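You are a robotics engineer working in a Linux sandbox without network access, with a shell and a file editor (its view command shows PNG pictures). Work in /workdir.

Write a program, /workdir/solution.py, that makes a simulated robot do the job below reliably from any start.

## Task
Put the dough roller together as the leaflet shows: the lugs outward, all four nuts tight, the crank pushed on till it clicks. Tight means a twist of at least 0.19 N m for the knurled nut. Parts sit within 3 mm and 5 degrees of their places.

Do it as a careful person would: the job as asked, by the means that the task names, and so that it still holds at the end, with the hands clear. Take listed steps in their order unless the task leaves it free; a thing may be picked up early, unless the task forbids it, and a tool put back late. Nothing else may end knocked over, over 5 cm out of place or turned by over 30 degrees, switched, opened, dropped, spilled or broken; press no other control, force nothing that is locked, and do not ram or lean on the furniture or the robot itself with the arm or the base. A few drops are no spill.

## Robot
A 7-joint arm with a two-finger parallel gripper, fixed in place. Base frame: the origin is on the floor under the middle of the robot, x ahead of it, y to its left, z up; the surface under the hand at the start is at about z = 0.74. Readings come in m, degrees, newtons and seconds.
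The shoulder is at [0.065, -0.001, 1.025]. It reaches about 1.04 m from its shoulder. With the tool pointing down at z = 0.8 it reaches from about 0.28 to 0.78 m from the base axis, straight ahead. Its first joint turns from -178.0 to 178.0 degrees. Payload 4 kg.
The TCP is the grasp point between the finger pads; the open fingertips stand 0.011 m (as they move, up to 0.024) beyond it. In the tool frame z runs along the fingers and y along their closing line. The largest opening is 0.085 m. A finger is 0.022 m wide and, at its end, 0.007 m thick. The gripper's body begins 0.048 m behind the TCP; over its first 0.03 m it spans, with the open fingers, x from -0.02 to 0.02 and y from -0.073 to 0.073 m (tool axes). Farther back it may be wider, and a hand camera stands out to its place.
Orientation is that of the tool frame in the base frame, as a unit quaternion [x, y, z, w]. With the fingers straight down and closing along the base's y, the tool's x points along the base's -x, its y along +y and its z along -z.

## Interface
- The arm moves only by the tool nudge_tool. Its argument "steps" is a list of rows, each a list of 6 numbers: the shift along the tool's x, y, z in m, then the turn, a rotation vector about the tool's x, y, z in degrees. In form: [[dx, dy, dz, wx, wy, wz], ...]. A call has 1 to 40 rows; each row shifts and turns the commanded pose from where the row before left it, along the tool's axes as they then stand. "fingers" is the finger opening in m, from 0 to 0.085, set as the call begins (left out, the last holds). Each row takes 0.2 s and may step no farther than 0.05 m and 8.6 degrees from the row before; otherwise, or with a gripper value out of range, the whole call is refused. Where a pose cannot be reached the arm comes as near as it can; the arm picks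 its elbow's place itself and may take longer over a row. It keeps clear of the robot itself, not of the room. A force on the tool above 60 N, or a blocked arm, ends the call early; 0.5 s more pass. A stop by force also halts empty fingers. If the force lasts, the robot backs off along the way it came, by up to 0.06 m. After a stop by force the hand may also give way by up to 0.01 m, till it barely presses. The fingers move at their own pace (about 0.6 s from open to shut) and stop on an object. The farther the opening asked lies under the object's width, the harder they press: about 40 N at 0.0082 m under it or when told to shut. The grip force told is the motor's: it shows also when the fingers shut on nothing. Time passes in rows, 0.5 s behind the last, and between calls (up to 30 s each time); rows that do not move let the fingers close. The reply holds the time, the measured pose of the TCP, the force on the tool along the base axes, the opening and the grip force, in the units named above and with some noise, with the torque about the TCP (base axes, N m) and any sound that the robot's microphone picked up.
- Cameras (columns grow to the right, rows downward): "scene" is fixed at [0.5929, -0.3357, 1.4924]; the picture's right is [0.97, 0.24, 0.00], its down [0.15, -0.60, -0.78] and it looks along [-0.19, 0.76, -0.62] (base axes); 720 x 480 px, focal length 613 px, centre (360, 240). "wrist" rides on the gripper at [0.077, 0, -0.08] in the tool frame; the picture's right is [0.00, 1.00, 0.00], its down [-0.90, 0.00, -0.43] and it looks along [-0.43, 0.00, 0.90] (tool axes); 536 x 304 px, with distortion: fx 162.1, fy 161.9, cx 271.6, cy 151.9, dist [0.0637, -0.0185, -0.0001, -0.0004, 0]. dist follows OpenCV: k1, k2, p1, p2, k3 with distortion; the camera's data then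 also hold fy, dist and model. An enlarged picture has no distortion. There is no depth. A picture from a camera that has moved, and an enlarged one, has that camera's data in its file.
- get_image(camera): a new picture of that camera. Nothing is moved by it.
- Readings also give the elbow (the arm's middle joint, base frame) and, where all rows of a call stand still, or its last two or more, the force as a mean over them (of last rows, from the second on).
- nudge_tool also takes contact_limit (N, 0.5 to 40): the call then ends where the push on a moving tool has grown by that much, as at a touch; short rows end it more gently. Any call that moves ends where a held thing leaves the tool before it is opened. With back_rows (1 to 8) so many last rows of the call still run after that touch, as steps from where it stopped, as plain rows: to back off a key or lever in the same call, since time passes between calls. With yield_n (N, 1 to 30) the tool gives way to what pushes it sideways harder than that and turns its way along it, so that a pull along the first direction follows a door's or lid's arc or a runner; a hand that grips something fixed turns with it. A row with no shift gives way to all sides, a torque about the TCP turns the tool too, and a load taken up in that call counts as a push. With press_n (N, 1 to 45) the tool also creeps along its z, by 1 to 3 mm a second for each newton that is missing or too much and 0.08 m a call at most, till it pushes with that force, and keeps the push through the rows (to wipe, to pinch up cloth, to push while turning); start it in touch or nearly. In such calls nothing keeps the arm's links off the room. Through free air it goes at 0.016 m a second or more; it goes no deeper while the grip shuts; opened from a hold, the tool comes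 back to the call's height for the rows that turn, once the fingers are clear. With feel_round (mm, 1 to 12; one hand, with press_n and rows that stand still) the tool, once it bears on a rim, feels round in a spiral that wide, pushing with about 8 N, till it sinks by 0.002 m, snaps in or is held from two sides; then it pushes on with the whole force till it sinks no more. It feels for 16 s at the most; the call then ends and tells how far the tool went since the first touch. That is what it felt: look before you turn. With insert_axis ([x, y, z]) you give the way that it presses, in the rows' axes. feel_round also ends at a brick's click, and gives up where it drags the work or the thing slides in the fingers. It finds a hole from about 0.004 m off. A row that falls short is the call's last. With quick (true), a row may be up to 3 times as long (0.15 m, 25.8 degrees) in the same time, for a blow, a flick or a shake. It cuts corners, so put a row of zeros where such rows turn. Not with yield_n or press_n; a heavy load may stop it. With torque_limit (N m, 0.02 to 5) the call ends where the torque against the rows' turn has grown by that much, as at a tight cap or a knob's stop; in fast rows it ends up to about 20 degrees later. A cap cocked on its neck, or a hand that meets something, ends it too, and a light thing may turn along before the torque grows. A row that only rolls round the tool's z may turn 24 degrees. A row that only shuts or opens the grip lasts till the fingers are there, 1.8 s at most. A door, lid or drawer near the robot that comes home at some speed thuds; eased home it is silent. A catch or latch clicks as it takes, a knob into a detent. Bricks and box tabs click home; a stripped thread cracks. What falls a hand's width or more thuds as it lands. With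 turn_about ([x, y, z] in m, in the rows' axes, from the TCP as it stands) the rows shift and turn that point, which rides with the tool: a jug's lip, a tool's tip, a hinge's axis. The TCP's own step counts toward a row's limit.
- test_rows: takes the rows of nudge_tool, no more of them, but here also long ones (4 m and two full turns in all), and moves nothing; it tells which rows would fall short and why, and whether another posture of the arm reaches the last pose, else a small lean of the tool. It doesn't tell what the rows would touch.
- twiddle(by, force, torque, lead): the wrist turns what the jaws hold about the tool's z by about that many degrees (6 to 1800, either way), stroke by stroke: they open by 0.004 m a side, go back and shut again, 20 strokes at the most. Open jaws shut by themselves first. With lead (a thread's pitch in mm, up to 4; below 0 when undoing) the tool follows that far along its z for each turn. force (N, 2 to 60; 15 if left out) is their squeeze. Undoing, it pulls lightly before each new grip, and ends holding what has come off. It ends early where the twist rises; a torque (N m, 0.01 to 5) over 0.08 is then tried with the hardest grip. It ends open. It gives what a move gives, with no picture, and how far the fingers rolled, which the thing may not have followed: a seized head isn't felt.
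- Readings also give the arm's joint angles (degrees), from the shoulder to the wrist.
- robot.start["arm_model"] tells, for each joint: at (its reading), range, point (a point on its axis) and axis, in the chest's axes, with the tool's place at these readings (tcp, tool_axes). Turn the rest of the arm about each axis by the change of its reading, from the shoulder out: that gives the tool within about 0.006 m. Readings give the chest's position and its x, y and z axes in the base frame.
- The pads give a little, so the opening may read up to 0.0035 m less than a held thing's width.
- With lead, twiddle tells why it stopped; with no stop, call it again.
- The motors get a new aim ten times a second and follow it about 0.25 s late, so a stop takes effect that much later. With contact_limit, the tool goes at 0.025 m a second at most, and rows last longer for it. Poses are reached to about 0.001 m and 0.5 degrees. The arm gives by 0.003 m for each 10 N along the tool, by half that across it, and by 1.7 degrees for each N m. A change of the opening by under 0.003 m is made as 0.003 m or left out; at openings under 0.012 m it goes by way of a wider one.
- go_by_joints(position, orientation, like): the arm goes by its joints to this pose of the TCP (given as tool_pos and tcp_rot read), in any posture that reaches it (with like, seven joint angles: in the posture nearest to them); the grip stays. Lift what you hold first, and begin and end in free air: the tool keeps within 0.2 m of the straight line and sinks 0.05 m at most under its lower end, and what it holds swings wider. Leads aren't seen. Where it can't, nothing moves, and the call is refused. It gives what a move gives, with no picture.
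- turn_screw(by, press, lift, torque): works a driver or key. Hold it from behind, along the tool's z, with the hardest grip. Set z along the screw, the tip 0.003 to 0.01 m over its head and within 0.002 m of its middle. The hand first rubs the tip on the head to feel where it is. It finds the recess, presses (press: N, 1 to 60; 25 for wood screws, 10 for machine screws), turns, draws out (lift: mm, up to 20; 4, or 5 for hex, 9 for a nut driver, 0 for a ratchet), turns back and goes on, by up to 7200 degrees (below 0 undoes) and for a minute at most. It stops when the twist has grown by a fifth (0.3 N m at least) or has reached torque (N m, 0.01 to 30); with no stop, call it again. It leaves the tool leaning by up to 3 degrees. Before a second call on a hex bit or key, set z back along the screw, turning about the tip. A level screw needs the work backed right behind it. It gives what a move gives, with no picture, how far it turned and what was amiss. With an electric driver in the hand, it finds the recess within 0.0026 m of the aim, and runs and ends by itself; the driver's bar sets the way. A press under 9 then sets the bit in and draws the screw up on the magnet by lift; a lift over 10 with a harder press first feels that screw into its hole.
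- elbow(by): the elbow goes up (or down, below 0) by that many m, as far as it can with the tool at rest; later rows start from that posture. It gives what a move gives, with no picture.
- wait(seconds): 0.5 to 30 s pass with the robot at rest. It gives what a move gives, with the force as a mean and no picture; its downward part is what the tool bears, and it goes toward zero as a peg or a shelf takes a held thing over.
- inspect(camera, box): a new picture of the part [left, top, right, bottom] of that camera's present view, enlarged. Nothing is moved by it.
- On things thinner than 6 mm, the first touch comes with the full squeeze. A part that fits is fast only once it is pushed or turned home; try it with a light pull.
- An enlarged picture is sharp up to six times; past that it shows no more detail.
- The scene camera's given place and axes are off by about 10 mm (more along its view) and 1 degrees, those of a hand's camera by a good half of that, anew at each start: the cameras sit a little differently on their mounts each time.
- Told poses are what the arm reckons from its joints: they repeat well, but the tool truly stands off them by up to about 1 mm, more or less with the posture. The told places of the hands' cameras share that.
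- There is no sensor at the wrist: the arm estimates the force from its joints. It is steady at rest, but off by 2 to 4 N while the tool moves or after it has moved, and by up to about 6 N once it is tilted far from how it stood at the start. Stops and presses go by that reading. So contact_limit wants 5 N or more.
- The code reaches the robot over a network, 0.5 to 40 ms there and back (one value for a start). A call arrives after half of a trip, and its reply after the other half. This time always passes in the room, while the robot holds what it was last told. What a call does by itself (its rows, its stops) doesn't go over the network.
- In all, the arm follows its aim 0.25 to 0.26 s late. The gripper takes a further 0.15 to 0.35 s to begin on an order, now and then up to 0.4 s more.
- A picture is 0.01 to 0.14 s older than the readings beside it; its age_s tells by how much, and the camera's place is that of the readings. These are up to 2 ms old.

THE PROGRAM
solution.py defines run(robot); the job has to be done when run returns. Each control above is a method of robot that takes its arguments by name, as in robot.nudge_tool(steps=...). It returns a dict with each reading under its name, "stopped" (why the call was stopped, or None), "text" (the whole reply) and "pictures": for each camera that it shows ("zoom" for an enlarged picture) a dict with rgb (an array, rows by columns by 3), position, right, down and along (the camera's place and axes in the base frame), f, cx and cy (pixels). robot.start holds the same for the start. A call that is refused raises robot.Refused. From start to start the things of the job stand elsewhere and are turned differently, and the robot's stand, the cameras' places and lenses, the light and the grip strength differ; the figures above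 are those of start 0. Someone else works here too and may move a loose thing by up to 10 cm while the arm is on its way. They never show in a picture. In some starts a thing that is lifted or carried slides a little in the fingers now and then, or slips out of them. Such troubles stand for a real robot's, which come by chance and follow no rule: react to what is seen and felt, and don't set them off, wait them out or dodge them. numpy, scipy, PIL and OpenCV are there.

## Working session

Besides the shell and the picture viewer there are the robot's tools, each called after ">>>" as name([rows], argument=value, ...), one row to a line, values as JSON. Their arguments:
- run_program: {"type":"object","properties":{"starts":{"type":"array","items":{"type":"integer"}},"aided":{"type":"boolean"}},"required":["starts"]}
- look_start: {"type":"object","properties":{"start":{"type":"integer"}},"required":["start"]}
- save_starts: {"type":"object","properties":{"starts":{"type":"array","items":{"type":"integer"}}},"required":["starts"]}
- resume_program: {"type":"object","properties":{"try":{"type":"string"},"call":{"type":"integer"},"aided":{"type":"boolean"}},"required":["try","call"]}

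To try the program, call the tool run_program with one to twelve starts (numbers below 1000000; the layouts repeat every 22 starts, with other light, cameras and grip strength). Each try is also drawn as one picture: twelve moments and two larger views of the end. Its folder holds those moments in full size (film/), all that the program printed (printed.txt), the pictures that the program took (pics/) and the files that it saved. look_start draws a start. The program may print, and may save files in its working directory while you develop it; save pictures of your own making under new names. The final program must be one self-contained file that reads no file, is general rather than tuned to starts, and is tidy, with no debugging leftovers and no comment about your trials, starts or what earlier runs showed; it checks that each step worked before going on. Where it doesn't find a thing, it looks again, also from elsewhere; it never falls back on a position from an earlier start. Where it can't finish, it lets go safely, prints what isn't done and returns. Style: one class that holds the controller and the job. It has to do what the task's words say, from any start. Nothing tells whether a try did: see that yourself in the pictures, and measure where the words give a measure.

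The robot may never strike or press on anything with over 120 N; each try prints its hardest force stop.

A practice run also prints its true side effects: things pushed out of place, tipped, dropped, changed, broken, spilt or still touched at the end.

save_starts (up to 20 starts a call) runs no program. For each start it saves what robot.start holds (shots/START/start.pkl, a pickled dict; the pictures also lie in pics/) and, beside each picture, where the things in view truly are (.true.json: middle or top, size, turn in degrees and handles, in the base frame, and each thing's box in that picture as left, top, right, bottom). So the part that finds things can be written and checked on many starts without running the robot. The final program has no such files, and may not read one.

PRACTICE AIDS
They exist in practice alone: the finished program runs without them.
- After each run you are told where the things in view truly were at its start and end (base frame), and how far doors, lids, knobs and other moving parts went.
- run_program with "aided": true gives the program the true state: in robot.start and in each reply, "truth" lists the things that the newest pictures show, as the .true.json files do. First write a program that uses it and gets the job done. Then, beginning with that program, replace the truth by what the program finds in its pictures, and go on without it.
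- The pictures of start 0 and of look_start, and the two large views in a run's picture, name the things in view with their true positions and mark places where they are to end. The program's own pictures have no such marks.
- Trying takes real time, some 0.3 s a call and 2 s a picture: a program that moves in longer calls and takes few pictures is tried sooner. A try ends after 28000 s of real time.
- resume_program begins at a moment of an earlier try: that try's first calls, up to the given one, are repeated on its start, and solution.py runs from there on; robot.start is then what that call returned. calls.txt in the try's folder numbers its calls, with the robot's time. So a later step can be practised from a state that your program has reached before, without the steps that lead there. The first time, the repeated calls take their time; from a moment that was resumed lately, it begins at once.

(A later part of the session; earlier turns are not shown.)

>>> run_program(starts=[3000,3001,3002,3003,3004,3005,3006,3007,3008,3009,3010,3011])

```text
start 3000: the program ran to its end; ended at 3248 s after 1769 calls; force stops 0; side effects: none; picture: runs/033_start3000/film.png
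truly, at the start (base frame, m): brass bush middle [0.633, 0.058, 0.75], turned 110.0 degrees; brass bush middle [0.36, 0.166, 0.75], turned 122.0 degrees; spacer block middle [0.496, 0.113, 0.763], turned -16.0 degrees; spacer block middle [0.568, -0.006, 0.763], turned 67.0 degrees; pressure block middle [0.639, 0.383, 0.75], turned -32.0 degrees; pressure block middle [0.557, 0.19, 0.75], turned -55.0 degrees; driving roller middle [0.273, 0.569, 0.774], turned -132.0 degrees; idle roller middle [0.319, 0.648, 0.774], turned -132.0 degrees; bearing bridge middle [0.178, 0.47, 0.746], turned -74.0 degrees; bearing bridge middle [0.241, 0.271, 0.746], turned 47.0 degrees; knurled nut middle [0.538, 0.412, 0.748], turned -121.0 degrees; knurled nut middle [0.587, 0.234, 0.748], turned -39.0 degrees; knurled nut middle [0.51, 0.486, 0.748], turned 109.0 degrees; knurled nut middle [0.502, 0.017, 0.748], turned 138.0 degrees; crank middle [0.757, 0.165, 0.752], turned 12.0 degrees; roller cradle middle [0.288, 0.614, 0.758], turned -42.0 degrees
truly, at the end (base frame, m): brass bush middle [0.528, 0.236, 0.82], turned -45.0 degrees; spacer block middle [0.527, 0.236, 0.853], turned -45.0 degrees; pressure block middle [0.528, 0.236, 0.886], turned -45.0 degrees; pressure block middle [0.378, 0.386, 0.886], turned 134.0 degrees; driving roller middle [0.466, 0.299, 0.829], turned -135.0 degrees; idle roller middle [0.453, 0.311, 0.875], turned -135.0 degrees; bearing bridge middle [0.522, 0.242, 0.902], turned -46.0 degrees; bearing bridge middle [0.384, 0.38, 0.902], turned 135.0 degrees; knurled nut middle [0.542, 0.263, 0.916], turned -39.0 degrees; knurled nut middle [0.501, 0.222, 0.916], turned 96.0 degrees; knurled nut middle [0.364, 0.359, 0.916], turned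 19.0 degrees; knurled nut middle [0.405, 0.4, 0.916], turned -113.0 degrees; crank middle [0.578, 0.189, 0.797], turned 45.0 degrees
spacer: the spacer has left the fingers
looking: the hand did not get where it was to go (None)
looking: the hand did not get where it was to go (None)
backing out: the hand did not get where it was to go (None)
backing out: the hand did not get where it was to go (None)
looking: the hand did not get where it was to go (None)
backing out: the hand did not get where it was to go (None)
backing out: the hand did not get where it was to go (None)
looking: the hand did not get where it was to go (None)
backing out: the hand did not get where it was to go (None)
backing out: the hand did not get where it was to go (None)
looking: the arm did not get across (None)
looking: the hand did not get where it was to go (None)
backing out: the hand did not get where it was to go (None)
backing out: the hand did not get where it was to go (None)
looking: the hand did not get where it was to go (None)
looking: the hand did not get where it was to go (None)
backing out: the hand did not get where it was to go (None)
backing out: the hand did not get where it was to go (None)
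looking: the hand did not get where it was to go (None)
backing out: the hand did not get where it was to go (None)
looking: the hand did not get where it was to go (None)
looking: the hand did not get where it was to go (None)
backing out: the hand did not get where it was to go (None)
backing out: the hand did not get where it was to go (None)
looking: the arm did not get across (None)
looking: the hand did not get where it was to go (None)
backing out: the hand did not get where it was to go (None)
backing out: the hand did not get where it was to go (None)
bridge: the fingers did not close on the bridge as they should
bridge: the bridge did not go in
nut: the nut has left the fingers
nut: the hand did not get where it was to go (None)
backing out: the hand did not get where it was to go (None)
backing out: the hand did not get where it was to go (None)
The dough roller is put together.

start 3001: the program ran to its end; ended at 2318 s after 812 calls; force stops 0; side effects: none; picture: runs/033_start3001/film.png
truly, at the start (base frame, m): brass bush middle [0.33, 0.316, 0.75], turned -89.0 degrees; brass bush middle [0.663, -0.033, 0.75], turned 20.0 degrees; spacer block middle [0.446, 0.006, 0.763], turned -166.0 degrees; spacer block middle [0.76, 0.237, 0.763], turned 79.0 degrees; pressure block middle [0.314, 0.181, 0.75], turned -129.0 degrees; pressure block middle [0.475, 0.125, 0.75], turned 48.0 degrees; driving roller middle [0.406, 0.613, 0.774], turned -177.0 degrees; idle roller middle [0.495, 0.636, 0.774], turned -177.0 degrees; bearing bridge middle [0.304, 0.785, 0.746], turned 154.0 degrees; bearing bridge middle [0.31, 0.565, 0.746], turned -64.0 degrees; knurled nut middle [0.352, 0.117, 0.748], turned 71.0 degrees; knurled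 nut middle [0.673, 0.293, 0.748], turned -176.0 degrees; knurled nut middle [0.639, 0.173, 0.748], turned -116.0 degrees; knurled nut middle [0.374, 0.44, 0.748], turned -122.0 degrees; crank middle [0.573, 0.017, 0.752], turned 1.0 degrees
truly, at the end (base frame, m): brass bush middle [0.44, 0.406, 0.82], turned 90.0 degrees; brass bush middle [0.44, 0.194, 0.82], turned -90.0 degrees; spacer block middle [0.44, 0.406, 0.853], turned 90.0 degrees; spacer block middle [0.44, 0.194, 0.853], turned -90.0 degrees; pressure block middle [0.44, 0.406, 0.886], turned 90.0 degrees; pressure block middle [0.44, 0.194, 0.886], turned -90.0 degrees; driving roller middle [0.44, 0.282, 0.829], turned 180.0 degrees; idle roller middle [0.44, 0.3, 0.875], turned 180.0 degrees; bearing bridge middle [0.44, 0.202, 0.902], turned 90.0 degrees; bearing bridge middle [0.441, 0.397, 0.902], turned -91.0 degrees; knurled nut middle [0.411, 0.397, 0.916], turned 160.0 degrees; knurled nut middle [0.469, 0.397, 0.916], turned -113.0 degrees; knurled nut middle [0.411, 0.203, 0.916], turned -42.0 degrees; knurled nut middle [0.469, 0.203, 0.916], turned -136.0 degrees; crank middle [0.446, 0.125, 0.797], turned 0.0 degrees
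spacer: the spacer did not go in
bridge: the bridge has left the fingers
bridge: the bridge has left the fingers
crank: the crank has left the fingers
The dough roller is put together.

start 3002: the program ran to its end; ended at 816 s after 497 calls; force stops 0; side effects: none; picture: runs/033_start3002/film.png
truly, at the start (base frame, m): brass bush middle [0.458, -0.601, 0.75], turned 147.0 degrees; brass bush middle [0.253, -0.62, 0.75], turned -77.0 degrees; spacer block middle [0.331, -0.401, 0.763], turned -167.0 degrees; spacer block middle [0.334, -0.509, 0.763], turned 58.0 degrees; pressure block middle [0.564, -0.552, 0.75], turned 160.0 degrees; pressure block middle [0.258, -0.464, 0.75], turned 87.0 degrees; driving roller middle [0.399, -0.092, 0.774], turned 178.0 degrees; idle roller middle [0.489, -0.076, 0.774], turned 178.0 degrees; bearing bridge middle [0.256, -0.039, 0.746], turned -111.0 degrees; bearing bridge middle [0.265, -0.322, 0.746], turned 80.0 degrees; knurled nut middle [0.297, 0.071, 0.748], turned 1.0 degrees; knurled nut middle [0.532, -0.245, 0.748], turned 30.0 degrees; knurled nut middle [0.323, -0.593, 0.748], turned 167.0 degrees; crank middle [0.499, -0.71, 0.752], turned 8.0 degrees
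truly, at the end (base frame, m): brass bush middle [0.44, -0.506, 0.82], turned -90.0 degrees; spacer block middle [0.44, -0.294, 0.853], turned 90.0 degrees; spacer block middle [0.44, -0.506, 0.853], turned -90.0 degrees; pressure block middle [0.44, -0.506, 0.886], turned -90.0 degrees; driving roller middle [0.44, -0.419, 0.829], turned 0.0 degrees; idle roller middle [0.44, -0.4, 0.875], turned -180.0 degrees; bearing bridge middle [0.258, -0.054, 0.746], turned -123.0 degrees; bearing bridge middle [0.441, -0.303, 0.902], turned 90.0 degrees; knurled nut middle [0.297, 0.071, 0.748], turned 1.0 degrees; knurled nut middle [0.323, -0.593, 0.748], turned 167.0 degrees; crank middle [0.499, -0.71, 0.752], turned 8.0 degrees
bridge: the bridge has left the fingers
Not finished: no bridge was found that could be taken. Still to fit: 1 x bridge, 4 x nut, 1 x crank

start 3003: the program ran to its end; ended at 2233 s after 850 calls; force stops 0; side effects: none; picture: runs/033_start3003/film.png
truly, at the start (base frame, m): brass bush middle [0.644, 0.016, 0.75], turned 162.0 degrees; brass bush middle [0.404, 0.219, 0.75], turned -79.0 degrees; spacer block middle [0.594, 0.143, 0.763], turned -25.0 degrees; spacer block middle [0.624, 0.264, 0.763], turned 70.0 degrees; pressure block middle [0.886, 0.343, 0.75], turned 96.0 degrees; pressure block middle [0.516, 0.207, 0.75], turned 116.0 degrees; driving roller middle [0.198, 0.572, 0.774], turned -135.0 degrees; idle roller middle [0.248, 0.649, 0.774], turned -135.0 degrees; bearing bridge middle [0.105, 0.518, 0.746], turned -152.0 degrees; bearing bridge middle [0.401, 0.601, 0.746], turned -107.0 degrees; knurled nut middle [0.494, 0.543, 0.748], turned -36.0 degrees; knurled nut middle [0.058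, 0.471, 0.748], turned -152.0 degrees; knurled nut middle [0.493, 0.143, 0.748], turned 20.0 degrees; knurled nut middle [0.599, 0.329, 0.748], turned -116.0 degrees; crank middle [0.73, 0.323, 0.752], turned 67.0 degrees
truly, at the end (base frame, m): brass bush middle [0.527, 0.307, 0.82], turned -45.0 degrees; brass bush middle [0.378, 0.456, 0.82], turned 135.0 degrees; spacer block middle [0.377, 0.457, 0.853], turned 135.0 degrees; spacer block middle [0.528, 0.307, 0.853], turned -45.0 degrees; pressure block middle [0.528, 0.307, 0.886], turned -45.0 degrees; pressure block middle [0.377, 0.457, 0.886], turned 135.0 degrees; driving roller middle [0.466, 0.369, 0.829], turned -135.0 degrees; idle roller middle [0.453, 0.382, 0.875], turned -135.0 degrees; bearing bridge middle [0.522, 0.313, 0.902], turned 135.0 degrees; bearing bridge middle [0.384, 0.451, 0.902], turned -45.0 degrees; knurled nut middle [0.501, 0.293, 0.916], turned -108.0 degrees; knurled nut middle [0.364, 0.43, 0.916], turned -142.0 degrees; knurled nut middle [0.405, 0.471, 0.916], turned -177.0 degrees; knurled nut middle [0.542, 0.334, 0.916], turned 174.0 degrees; crank middle [0.58, 0.262, 0.797], turned 45.0 degrees
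spacer: the spacer has left the fingers
bridge: the bridge has left the fingers
nut: the nut has left the fingers
nut: the nut has left the fingers
nut: the nut has left the fingers
The dough roller is put together.

start 3004: the program ran to its end; ended at 2070 s after 690 calls; force stops 0; side effects: none; picture: runs/033_start3004/film.png
truly, at the start (base frame, m): brass bush middle [0.656, -0.064, 0.75], turned 2.0 degrees; brass bush middle [0.564, 0.186, 0.75], turned -161.0 degrees; spacer block middle [0.693, 0.221, 0.763], turned 7.0 degrees; spacer block middle [0.623, 0.413, 0.763], turned -22.0 degrees; pressure block middle [0.587, 0.271, 0.75], turned -164.0 degrees; pressure block middle [0.656, 0.099, 0.75], turned -103.0 degrees; driving roller middle [0.154, 0.562, 0.774], turned -141.0 degrees; idle roller middle [0.212, 0.634, 0.774], turned -141.0 degrees; bearing bridge middle [0.24, 0.241, 0.746], turned -110.0 degrees; bearing bridge middle [0.297, 0.301, 0.746], turned -151.0 degrees; knurled nut middle [0.43, 0.52, 0.748], turned -58.0 degrees; knurled nut middle [0.351, 0.528, 0.748], turned -115.0 degrees; knurled nut middle [0.579, 0.488, 0.748], turned -63.0 degrees; knurled nut middle [0.495, 0.175, 0.748], turned 44.0 degrees; crank middle [0.734, 0.36, 0.752], turned 27.0 degrees
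truly, at the end (base frame, m): brass bush middle [0.492, 0.271, 0.82], turned -45.0 degrees; brass bush middle [0.342, 0.422, 0.82], turned 135.0 degrees; spacer block middle [0.492, 0.272, 0.853], turned -45.0 degrees; spacer block middle [0.342, 0.422, 0.853], turned 135.0 degrees; pressure block middle [0.342, 0.422, 0.886], turned 135.0 degrees; pressure block middle [0.492, 0.271, 0.886], turned -45.0 degrees; driving roller middle [0.43, 0.334, 0.829], turned -135.0 degrees; idle roller middle [0.417, 0.347, 0.875], turned -135.0 degrees; bearing bridge middle [0.486, 0.278, 0.902], turned -45.0 degrees; bearing bridge middle [0.349, 0.415, 0.902], turned 135.0 degrees; knurled nut middle [0.506, 0.298, 0.916], turned 49.0 degrees; knurled nut middle [0.369, 0.435, 0.916], turned -65.0 degrees; knurled nut middle [0.328, 0.394, 0.916], turned 1.0 degrees; knurled nut middle [0.465, 0.257, 0.916], turned 122.0 degrees; crank middle [0.544, 0.227, 0.797], turned 45.0 degrees
bush: the fingers did not close on the bush as they should
spacer: the spacer has left the fingers
The dough roller is put together.

start 3005: the program ran to its end; ended at 1967 s after 664 calls; force stops 0; side effects: none; picture: runs/033_start3005/film.png
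truly, at the start (base frame, m): brass bush middle [0.411, 0.009, 0.75], turned -165.0 degrees; brass bush middle [0.595, -0.231, 0.75], turned -89.0 degrees; spacer block middle [0.752, 0.15, 0.763], turned 56.0 degrees; spacer block middle [0.734, -0.083, 0.763], turned -152.0 degrees; pressure block middle [0.772, 0.014, 0.75], turned -29.0 degrees; pressure block middle [0.841, -0.239, 0.75], turned 89.0 degrees; driving roller middle [0.495, 0.274, 0.774], turned -166.0 degrees; idle roller middle [0.578, 0.314, 0.774], turned -166.0 degrees; bearing bridge middle [0.374, 0.242, 0.746], turned 31.0 degrees; bearing bridge middle [0.722, 0.342, 0.746], turned -26.0 degrees; knurled nut middle [0.419, 0.464, 0.748], turned 145.0 degrees; knurled nut middle [0.364, 0.445, 0.748], turned -175.0 degrees; knurled nut middle [0.413, -0.298, 0.748], turned -84.0 degrees; knurled nut middle [0.621, -0.117, 0.748], turned -15.0 degrees; crank middle [0.718, -0.207, 0.752], turned 32.0 degrees; roller cradle middle [0.533, 0.303, 0.758], turned -76.0 degrees
truly, at the end (base frame, m): brass bush middle [0.59, -0.056, 0.82], turned -90.0 degrees; spacer block middle [0.59, -0.056, 0.853], turned -90.0 degrees; pressure block middle [0.59, 0.156, 0.886], turned 90.0 degrees; pressure block middle [0.59, -0.056, 0.886], turned -90.0 degrees; driving roller middle [0.59, 0.032, 0.829], turned 180.0 degrees; idle roller middle [0.59, 0.049, 0.875], turned -180.0 degrees; bearing bridge middle [0.59, -0.047, 0.902], turned -90.0 degrees; bearing bridge middle [0.59, 0.148, 0.902], turned -90.0 degrees; knurled nut middle [0.619, 0.147, 0.916], turned 149.0 degrees; knurled nut middle [0.561, 0.147, 0.916], turned -175.0 degrees; knurled nut middle [0.561, -0.047, 0.916],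 turned 11.0 degrees; knurled nut middle [0.619, -0.047, 0.916], turned 75.0 degrees; crank middle [0.596, -0.125, 0.797], turned 0.0 degrees
nut: the fingers did not close on the nut as they should
The dough roller is put together.

start 3006: the program ran to its end; ended at 1962 s after 627 calls; force stops 0; side effects: none; picture: runs/033_start3006/film.png
truly, at the start (base frame, m): brass bush middle [0.695, -0.124, 0.75], turned -178.0 degrees; brass bush middle [0.713, 0.173, 0.75], turned 87.0 degrees; spacer block middle [0.674, 0.236, 0.763], turned 160.0 degrees; spacer block middle [0.626, -0.024, 0.763], turned 173.0 degrees; pressure block middle [0.639, 0.074, 0.75], turned -170.0 degrees; pressure block middle [0.6, 0.135, 0.75], turned -69.0 degrees; driving roller middle [0.283, 0.555, 0.774], turned -139.0 degrees; idle roller middle [0.338, 0.629, 0.774], turned -139.0 degrees; bearing bridge middle [0.086, 0.586, 0.746], turned 42.0 degrees; bearing bridge middle [0.266, 0.344, 0.746], turned -8.0 degrees; knurled nut middle [0.461, 0.2, 0.748], turned 130.0 degrees; knurled nut middle [0.373, 0.183, 0.748], turned -89.0 degrees; knurled nut middle [0.484, 0.485, 0.748], turned 32.0 degrees; knurled nut middle [0.36, 0.391, 0.748], turned 47.0 degrees; crank middle [0.815, 0.336, 0.752], turned 48.0 degrees
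truly, at the end (base frame, m): brass bush middle [0.448, 0.386, 0.82], turned 135.0 degrees; brass bush middle [0.598, 0.236, 0.82], turned -45.0 degrees; spacer block middle [0.598, 0.236, 0.853], turned -45.0 degrees; spacer block middle [0.448, 0.386, 0.853], turned 135.0 degrees; pressure block middle [0.598, 0.236, 0.886], turned -45.0 degrees; pressure block middle [0.449, 0.386, 0.886], turned 135.0 degrees; driving roller middle [0.536, 0.299, 0.829], turned -135.0 degrees; idle roller middle [0.523, 0.311, 0.875], turned -135.0 degrees; bearing bridge middle [0.593, 0.242, 0.902], turned -45.0 degrees; bearing bridge middle [0.455, 0.38, 0.902], turned -45.0 degrees; knurled nut middle [0.571, 0.222, 0.916], turned -141.0 degrees; knurled nut middle [0.612, 0.263, 0.916], turned -42.0 degrees; knurled nut middle [0.475, 0.4, 0.916], turned 36.0 degrees; knurled nut middle [0.434, 0.359, 0.916], turned 94.0 degrees; crank middle [0.65, 0.191, 0.797], turned 45.0 degrees
The dough roller is put together.

start 3007: the program ran to its end; ended at 2021 s after 649 calls; force stops 0; side effects: none; picture: runs/033_start3007/film.png
truly, at the start (base frame, m): brass bush middle [0.57, -0.14, 0.75], turned -81.0 degrees; brass bush middle [0.433, -0.332, 0.75], turned -18.0 degrees; spacer block middle [0.355, -0.112, 0.763], turned -9.0 degrees; spacer block middle [0.449, -0.053, 0.763], turned -70.0 degrees; pressure block middle [0.406, -0.237, 0.75], turned 57.0 degrees; pressure block middle [0.613, -0.065, 0.75], turned 117.0 degrees; driving roller middle [0.538, 0.426, 0.774], turned 161.0 degrees; idle roller middle [0.629, 0.414, 0.774], turned 161.0 degrees; bearing bridge middle [0.394, 0.565, 0.746], turned 14.0 degrees; bearing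 bridge middle [0.445, 0.262, 0.746], turned -86.0 degrees; knurled nut middle [0.519, 0.257, 0.748], turned -87.0 degrees; knurled nut middle [0.441, 0.094, 0.748], turned 5.0 degrees; knurled nut middle [0.385, 0.126, 0.748], turned -173.0 degrees; knurled nut middle [0.759, 0.068, 0.748], turned -101.0 degrees; crank middle [0.718, -0.191, 0.752], turned -3.0 degrees
truly, at the end (base frame, m): brass bush middle [0.54, -0.006, 0.82], turned -90.0 degrees; spacer block middle [0.54, -0.006, 0.853], turned -90.0 degrees; pressure block middle [0.54, 0.206, 0.886], turned 90.0 degrees; pressure block middle [0.54, -0.006, 0.886], turned -90.0 degrees; driving roller middle [0.539, 0.082, 0.829], turned 0.0 degrees; idle roller middle [0.54, 0.1, 0.875], turned 180.0 degrees; bearing bridge middle [0.54, 0.003, 0.902], turned -90.0 degrees; bearing bridge middle [0.54, 0.197, 0.902], turned -90.0 degrees; knurled nut middle [0.569, 0.003, 0.916], turned -103.0 degrees; knurled nut middle [0.569, 0.197, 0.916], turned -80.0 degrees; knurled nut middle [0.511, 0.197, 0.916], turned -114.0 degrees; knurled nut middle [0.511, 0.003, 0.916], turned -54.0 degrees; crank middle [0.535, -0.075, 0.797], turned 180.0 degrees
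crank: the crank has left the fingers
The dough roller is put together.

start 3008: the program ran to its end; ended at 1807 s after 611 calls; force stops 0; side effects: none; picture: runs/033_start3008/film.png
truly, at the start (base frame, m): brass bush middle [-0.011, -0.678, 0.75], turned -90.0 degrees; brass bush middle [0.226, -0.319, 0.75], turned 43.0 degrees; spacer block middle [0.169, -0.785, 0.763], turned 89.0 degrees; spacer block middle [0.095, -0.327, 0.763], turned 119.0 degrees; pressure block middle [0.159, -0.402, 0.75], turned 82.0 degrees; pressure block middle [-0.014, -0.326, 0.75], turned 78.0 degrees; driving roller middle [0.624, -0.477, 0.774], turned 74.0 degrees; idle roller middle [0.618, -0.569, 0.774], turned 74.0 degrees; bearing bridge middle [0.328, -0.339, 0.746], turned -76.0 degrees; bearing bridge middle [0.66, -0.354, 0.746], turned -74.0 degrees; knurled nut middle [0.482, -0.286, 0.748], turned -119.0 degrees; knurled nut middle [0.211, -0.414, 0.748], turned -10.0 degrees; knurled nut middle [0.243, -0.587, 0.748], turned -54.0 degrees; knurled nut middle [0.025, -0.456, 0.748], turned -113.0 degrees; crank middle [0.044, -0.554, 0.752], turned -62.0 degrees
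truly, at the end (base frame, m): brass bush middle [0.244, -0.49, 0.82], turned -180.0 degrees; brass bush middle [0.456, -0.49, 0.82], turned 0.0 degrees; spacer block middle [0.244, -0.49, 0.853], turned -180.0 degrees; spacer block middle [0.456, -0.49, 0.853], turned 0.0 degrees; pressure block middle [0.456, -0.49, 0.886], turned 0.0 degrees; pressure block middle [0.244, -0.49, 0.886], turned 180.0 degrees; driving roller middle [0.333, -0.49, 0.83], turned 90.0 degrees; idle roller middle [0.349, -0.49, 0.875], turned 90.0 degrees; bearing bridge middle [0.448, -0.49, 0.902], turned -180.0 degrees; bearing bridge middle [0.252, -0.49, 0.902], turned 180.0 degrees; knurled nut middle [0.447, -0.519, 0.916], turned -91.0 degrees; knurled nut middle [0.447, -0.461, 0.916], turned -86.0 degrees; knurled nut middle [0.253, -0.519, 0.916], turned 98.0 degrees; knurled nut middle [0.253, -0.461, 0.916], turned -37.0 degrees; crank middle [0.176, -0.496, 0.797], turned -90.0 degrees
The dough roller is put together.

start 3009: the program ran to its end; ended at 1900 s after 638 calls; force stops 0; side effects: none; picture: runs/033_start3009/film.png
truly, at the start (base frame, m): brass bush middle [0.357, 0.155, 0.75], turned 105.0 degrees; brass bush middle [0.582, 0.055, 0.75], turned 61.0 degrees; spacer block middle [0.662, 0.435, 0.763], turned -80.0 degrees; spacer block middle [0.494, 0.264, 0.763], turned 111.0 degrees; pressure block middle [0.47, 0.188, 0.75], turned -97.0 degrees; pressure block middle [0.734, 0.305, 0.75], turned 75.0 degrees; driving roller middle [0.17, 0.631, 0.774], turned -147.0 degrees; idle roller middle [0.235, 0.696, 0.774], turned -147.0 degrees; bearing bridge middle [0.163, 0.484, 0.746], turned -139.0 degrees; bearing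 bridge middle [0.242, 0.292, 0.746], turned -113.0 degrees; knurled nut middle [0.509, 0.095, 0.748], turned -140.0 degrees; knurled nut middle [0.577, 0.184, 0.748], turned -91.0 degrees; knurled nut middle [0.154, 0.428, 0.748], turned 115.0 degrees; knurled nut middle [0.329, 0.274, 0.748], turned 120.0 degrees; crank middle [0.582, 0.34, 0.752], turned 53.0 degrees
truly, at the end (base frame, m): brass bush middle [0.457, 0.307, 0.82], turned -45.0 degrees; spacer block middle [0.457, 0.307, 0.853], turned -45.0 degrees; pressure block middle [0.457, 0.307, 0.886], turned -45.0 degrees; driving roller middle [0.395, 0.37, 0.829], turned -135.0 degrees; idle roller middle [0.382, 0.382, 0.875], turned -135.0 degrees; bearing bridge middle [0.313, 0.451, 0.902], turned -45.0 degrees; bearing bridge middle [0.451, 0.313, 0.902], turned -45.0 degrees; knurled nut middle [0.471, 0.334, 0.916], turned -62.0 degrees; knurled nut middle [0.43, 0.293, 0.916], turned -13.0 degrees; knurled nut middle [0.334, 0.471, 0.916], turned 149.0 degrees; knurled nut middle [0.293, 0.43, 0.916], turned 151.0 degrees; crank middle [0.508, 0.261, 0.797], turned 45.0 degrees
nut: the nut could not be turned (the arm has no room for the strokes)
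backing out: the hand did not get where it was to go (None)
backing out: the hand did not get where it was to go (stopped in row 4: the held thing left the tool; the commanded pose is now the measured one)
nut: the hand did not get where it was to go (None)
backing out: the hand did not get where it was to go (None)
backing out: the hand did not get where it was to go (None)
nut: the hand did not get where it was to go (None)
backing out: the hand did not get where it was to go (None)
backing out: the hand did not get where it was to go (None)
nut: the hand did not get where it was to go (None)
backing out: the hand did not get where it was to go (None)
backing out: the hand did not get where it was to go (None)
The dough roller is put together.

start 3010: the program ran to its end; ended at 1744 s after 768 calls; force stops 0; side effects: none; picture: runs/033_start3010/film.png
truly, at the start (base frame, m): brass bush middle [0.478, 0.2, 0.75], turned -19.0 degrees; brass bush middle [0.558, -0.007, 0.75], turned 6.0 degrees; spacer block middle [0.759, 0.209, 0.763], turned 136.0 degrees; spacer block middle [0.688, -0.011, 0.763], turned -159.0 degrees; pressure block middle [0.583, 0.16, 0.75], turned 36.0 degrees; pressure block middle [0.415, 0.056, 0.75], turned -130.0 degrees; driving roller middle [0.511, 0.587, 0.774], turned -179.0 degrees; idle roller middle [0.601, 0.607, 0.774], turned -179.0 degrees; bearing bridge middle [0.411, 0.472, 0.746], turned -179.0 degrees; bearing bridge middle [0.469, 0.365, 0.746], turned 5.0 degrees; knurled nut middle [0.417, 0.232, 0.748], turned 105.0 degrees; knurled nut middle [0.482, 0.289, 0.748], turned 33.0 degrees; knurled nut middle [0.693, 0.203, 0.748], turned 4.0 degrees; knurled nut middle [0.719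, 0.275, 0.748], turned 100.0 degrees; crank middle [0.731, 0.093, 0.752], turned -7.0 degrees
truly, at the end (base frame, m): brass bush middle [0.59, 0.244, 0.82], turned -90.0 degrees; brass bush middle [0.59, 0.456, 0.82], turned 90.0 degrees; spacer block middle [0.59, 0.244, 0.853], turned -90.0 degrees; spacer block middle [0.59, 0.456, 0.853], turned 90.0 degrees; pressure block middle [0.59, 0.244, 0.886], turned -90.0 degrees; pressure block middle [0.59, 0.456, 0.886], turned 90.0 degrees; driving roller middle [0.59, 0.331, 0.829], turned 0.0 degrees; idle roller middle [0.591, 0.35, 0.875], turned -180.0 degrees; bearing bridge middle [0.591, 0.253, 0.902], turned 90.0 degrees; bearing bridge middle [0.59, 0.447, 0.902], turned -91.0 degrees; knurled nut middle [0.417, 0.232, 0.748], turned 105.0 degrees; knurled nut middle [0.619, 0.447, 0.919], turned 133.0 degrees; crank middle [0.731, 0.093, 0.752], turned -7.0 degrees; roller cradle middle [0.556, 0.606, 0.758], turned -89.0 degrees
bush: the bush has left the fingers
bush: the fingers did not close on the bush as they should
nut: the nut did not go in
nut: the nut could not be turned (the grip shut on nothing)
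nut: the nut could not be turned (the grip shut on nothing)
nut: the nut could not be turned (the grip shut on nothing)
nut: the nut could not be turned (the grip shut on nothing)
nut: the nut could not be turned (the grip shut on nothing)
nut: the nut could not be turned (the grip shut on nothing)
nut: the nut could not be turned (the grip shut on nothing)
nut: the nut could not be turned (the grip shut on nothing)
nut: the nut could not be turned (the grip shut on nothing)
nut: the nut could not be turned (the grip shut on nothing)
nut: the nut could not be turned (the grip shut on nothing)
Not finished: no way was found to fit the nut. Still to fit: 4 x nut, 1 x crank

start 3011: the program ran to its end; ended at 1907 s after 656 calls; force stops 0; side effects: none; picture: runs/033_start3011/film.png
truly, at the start (base frame, m): brass bush middle [0.409, 0.184, 0.75], turned 57.0 degrees; brass bush middle [0.805, 0.156, 0.75], turned -152.0 degrees; spacer block middle [0.547, 0.183, 0.763], turned 49.0 degrees; spacer block middle [0.684, 0.21, 0.763], turned -167.0 degrees; pressure block middle [0.605, 0.121, 0.75], turned 58.0 degrees; pressure block middle [0.605, 0.284, 0.75], turned 168.0 degrees; driving roller middle [0.242, 0.594, 0.774], turned -129.0 degrees; idle roller middle [0.284, 0.676, 0.774], turned -129.0 degrees; bearing bridge middle [0.05, 0.653, 0.746], turned 136.0 degrees; bearing bridge middle [0.26, 0.373, 0.746], turned 65.0 degrees; knurled nut middle [0.556, 0.085, 0.748], turned -8.0 degrees; knurled nut middle [0.344, 0.328, 0.748], turned 112.0 degrees; knurled nut middle [0.083, 0.577, 0.748], turned -72.0 degrees; knurled nut middle [0.601, -0.042, 0.748], turned -18.0 degrees; crank middle [0.715, 0.426, 0.752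], turned 63.0 degrees
truly, at the end (base frame, m): brass bush middle [0.527, 0.307, 0.82], turned -45.0 degrees; spacer block middle [0.527, 0.307, 0.853], turned -45.0 degrees; pressure block middle [0.528, 0.306, 0.886], turned -45.0 degrees; driving roller middle [0.465, 0.37, 0.829], turned -135.0 degrees; idle roller middle [0.452, 0.382, 0.875], turned -135.0 degrees; bearing bridge middle [0.521, 0.313, 0.902], turned -45.0 degrees; bearing bridge middle [0.384, 0.451, 0.902], turned 135.0 degrees; knurled nut middle [0.501, 0.293, 0.916], turned 68.0 degrees; knurled nut middle [0.405, 0.471, 0.916], turned -142.0 degrees; knurled nut middle [0.364, 0.43, 0.916], turned -55.0 degrees; knurled nut middle [0.542, 0.334, 0.916], turned 74.0 degrees; crank middle [0.577, 0.26, 0.797], turned 45.0 degrees
bridge: the bridge has left the fingers
The dough roller is put together.
```

```bash
cd /workdir && wc -l src/*.py && ls runs | tail -15 && cat runs/033_start3010/printed.txt && cat runs/033_start3002/printed.txt
```

```text
    22 src/a_head.py
   198 src/b_geom.py
   129 src/c_models.py
   376 src/d_vision.py
   315 src/e_plan.py
   997 src/f_job.py
  2037 total
032_start2046
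032_start2047
032_start2048
033_start3000
033_start3001
033_start3002
033_start3003
033_start3004
033_start3005
033_start3006
033_start3007
033_start3008
033_start3009
033_start3010
033_start3011
bush: the bush has left the fingers
bush: the fingers did not close on the bush as they should
nut: the nut did not go in
nut: the nut could not be turned (the grip shut on nothing)
nut: the nut could not be turned (the grip shut on nothing)
nut: the nut could not be turned (the grip shut on nothing)
nut: the nut could not be turned (the grip shut on nothing)
nut: the nut could not be turned (the grip shut on nothing)
nut: the nut could not be turned (the grip shut on nothing)
nut: the nut could not be turned (the grip shut on nothing)
nut: the nut could not be turned (the grip shut on nothing)
nut: the nut could not be turned (the grip shut on nothing)
nut: the nut could not be turned (the grip shut on nothing)
nut: the nut could not be turned (the grip shut on nothing)
Not finished: no way was found to fit the nut. Still to fit: 4 x nut, 1 x crank
bridge: the bridge has left the fingers
Not finished: no bridge was found that could be taken. Still to fit: 1 x bridge, 4 x nut, 1 x crank
```

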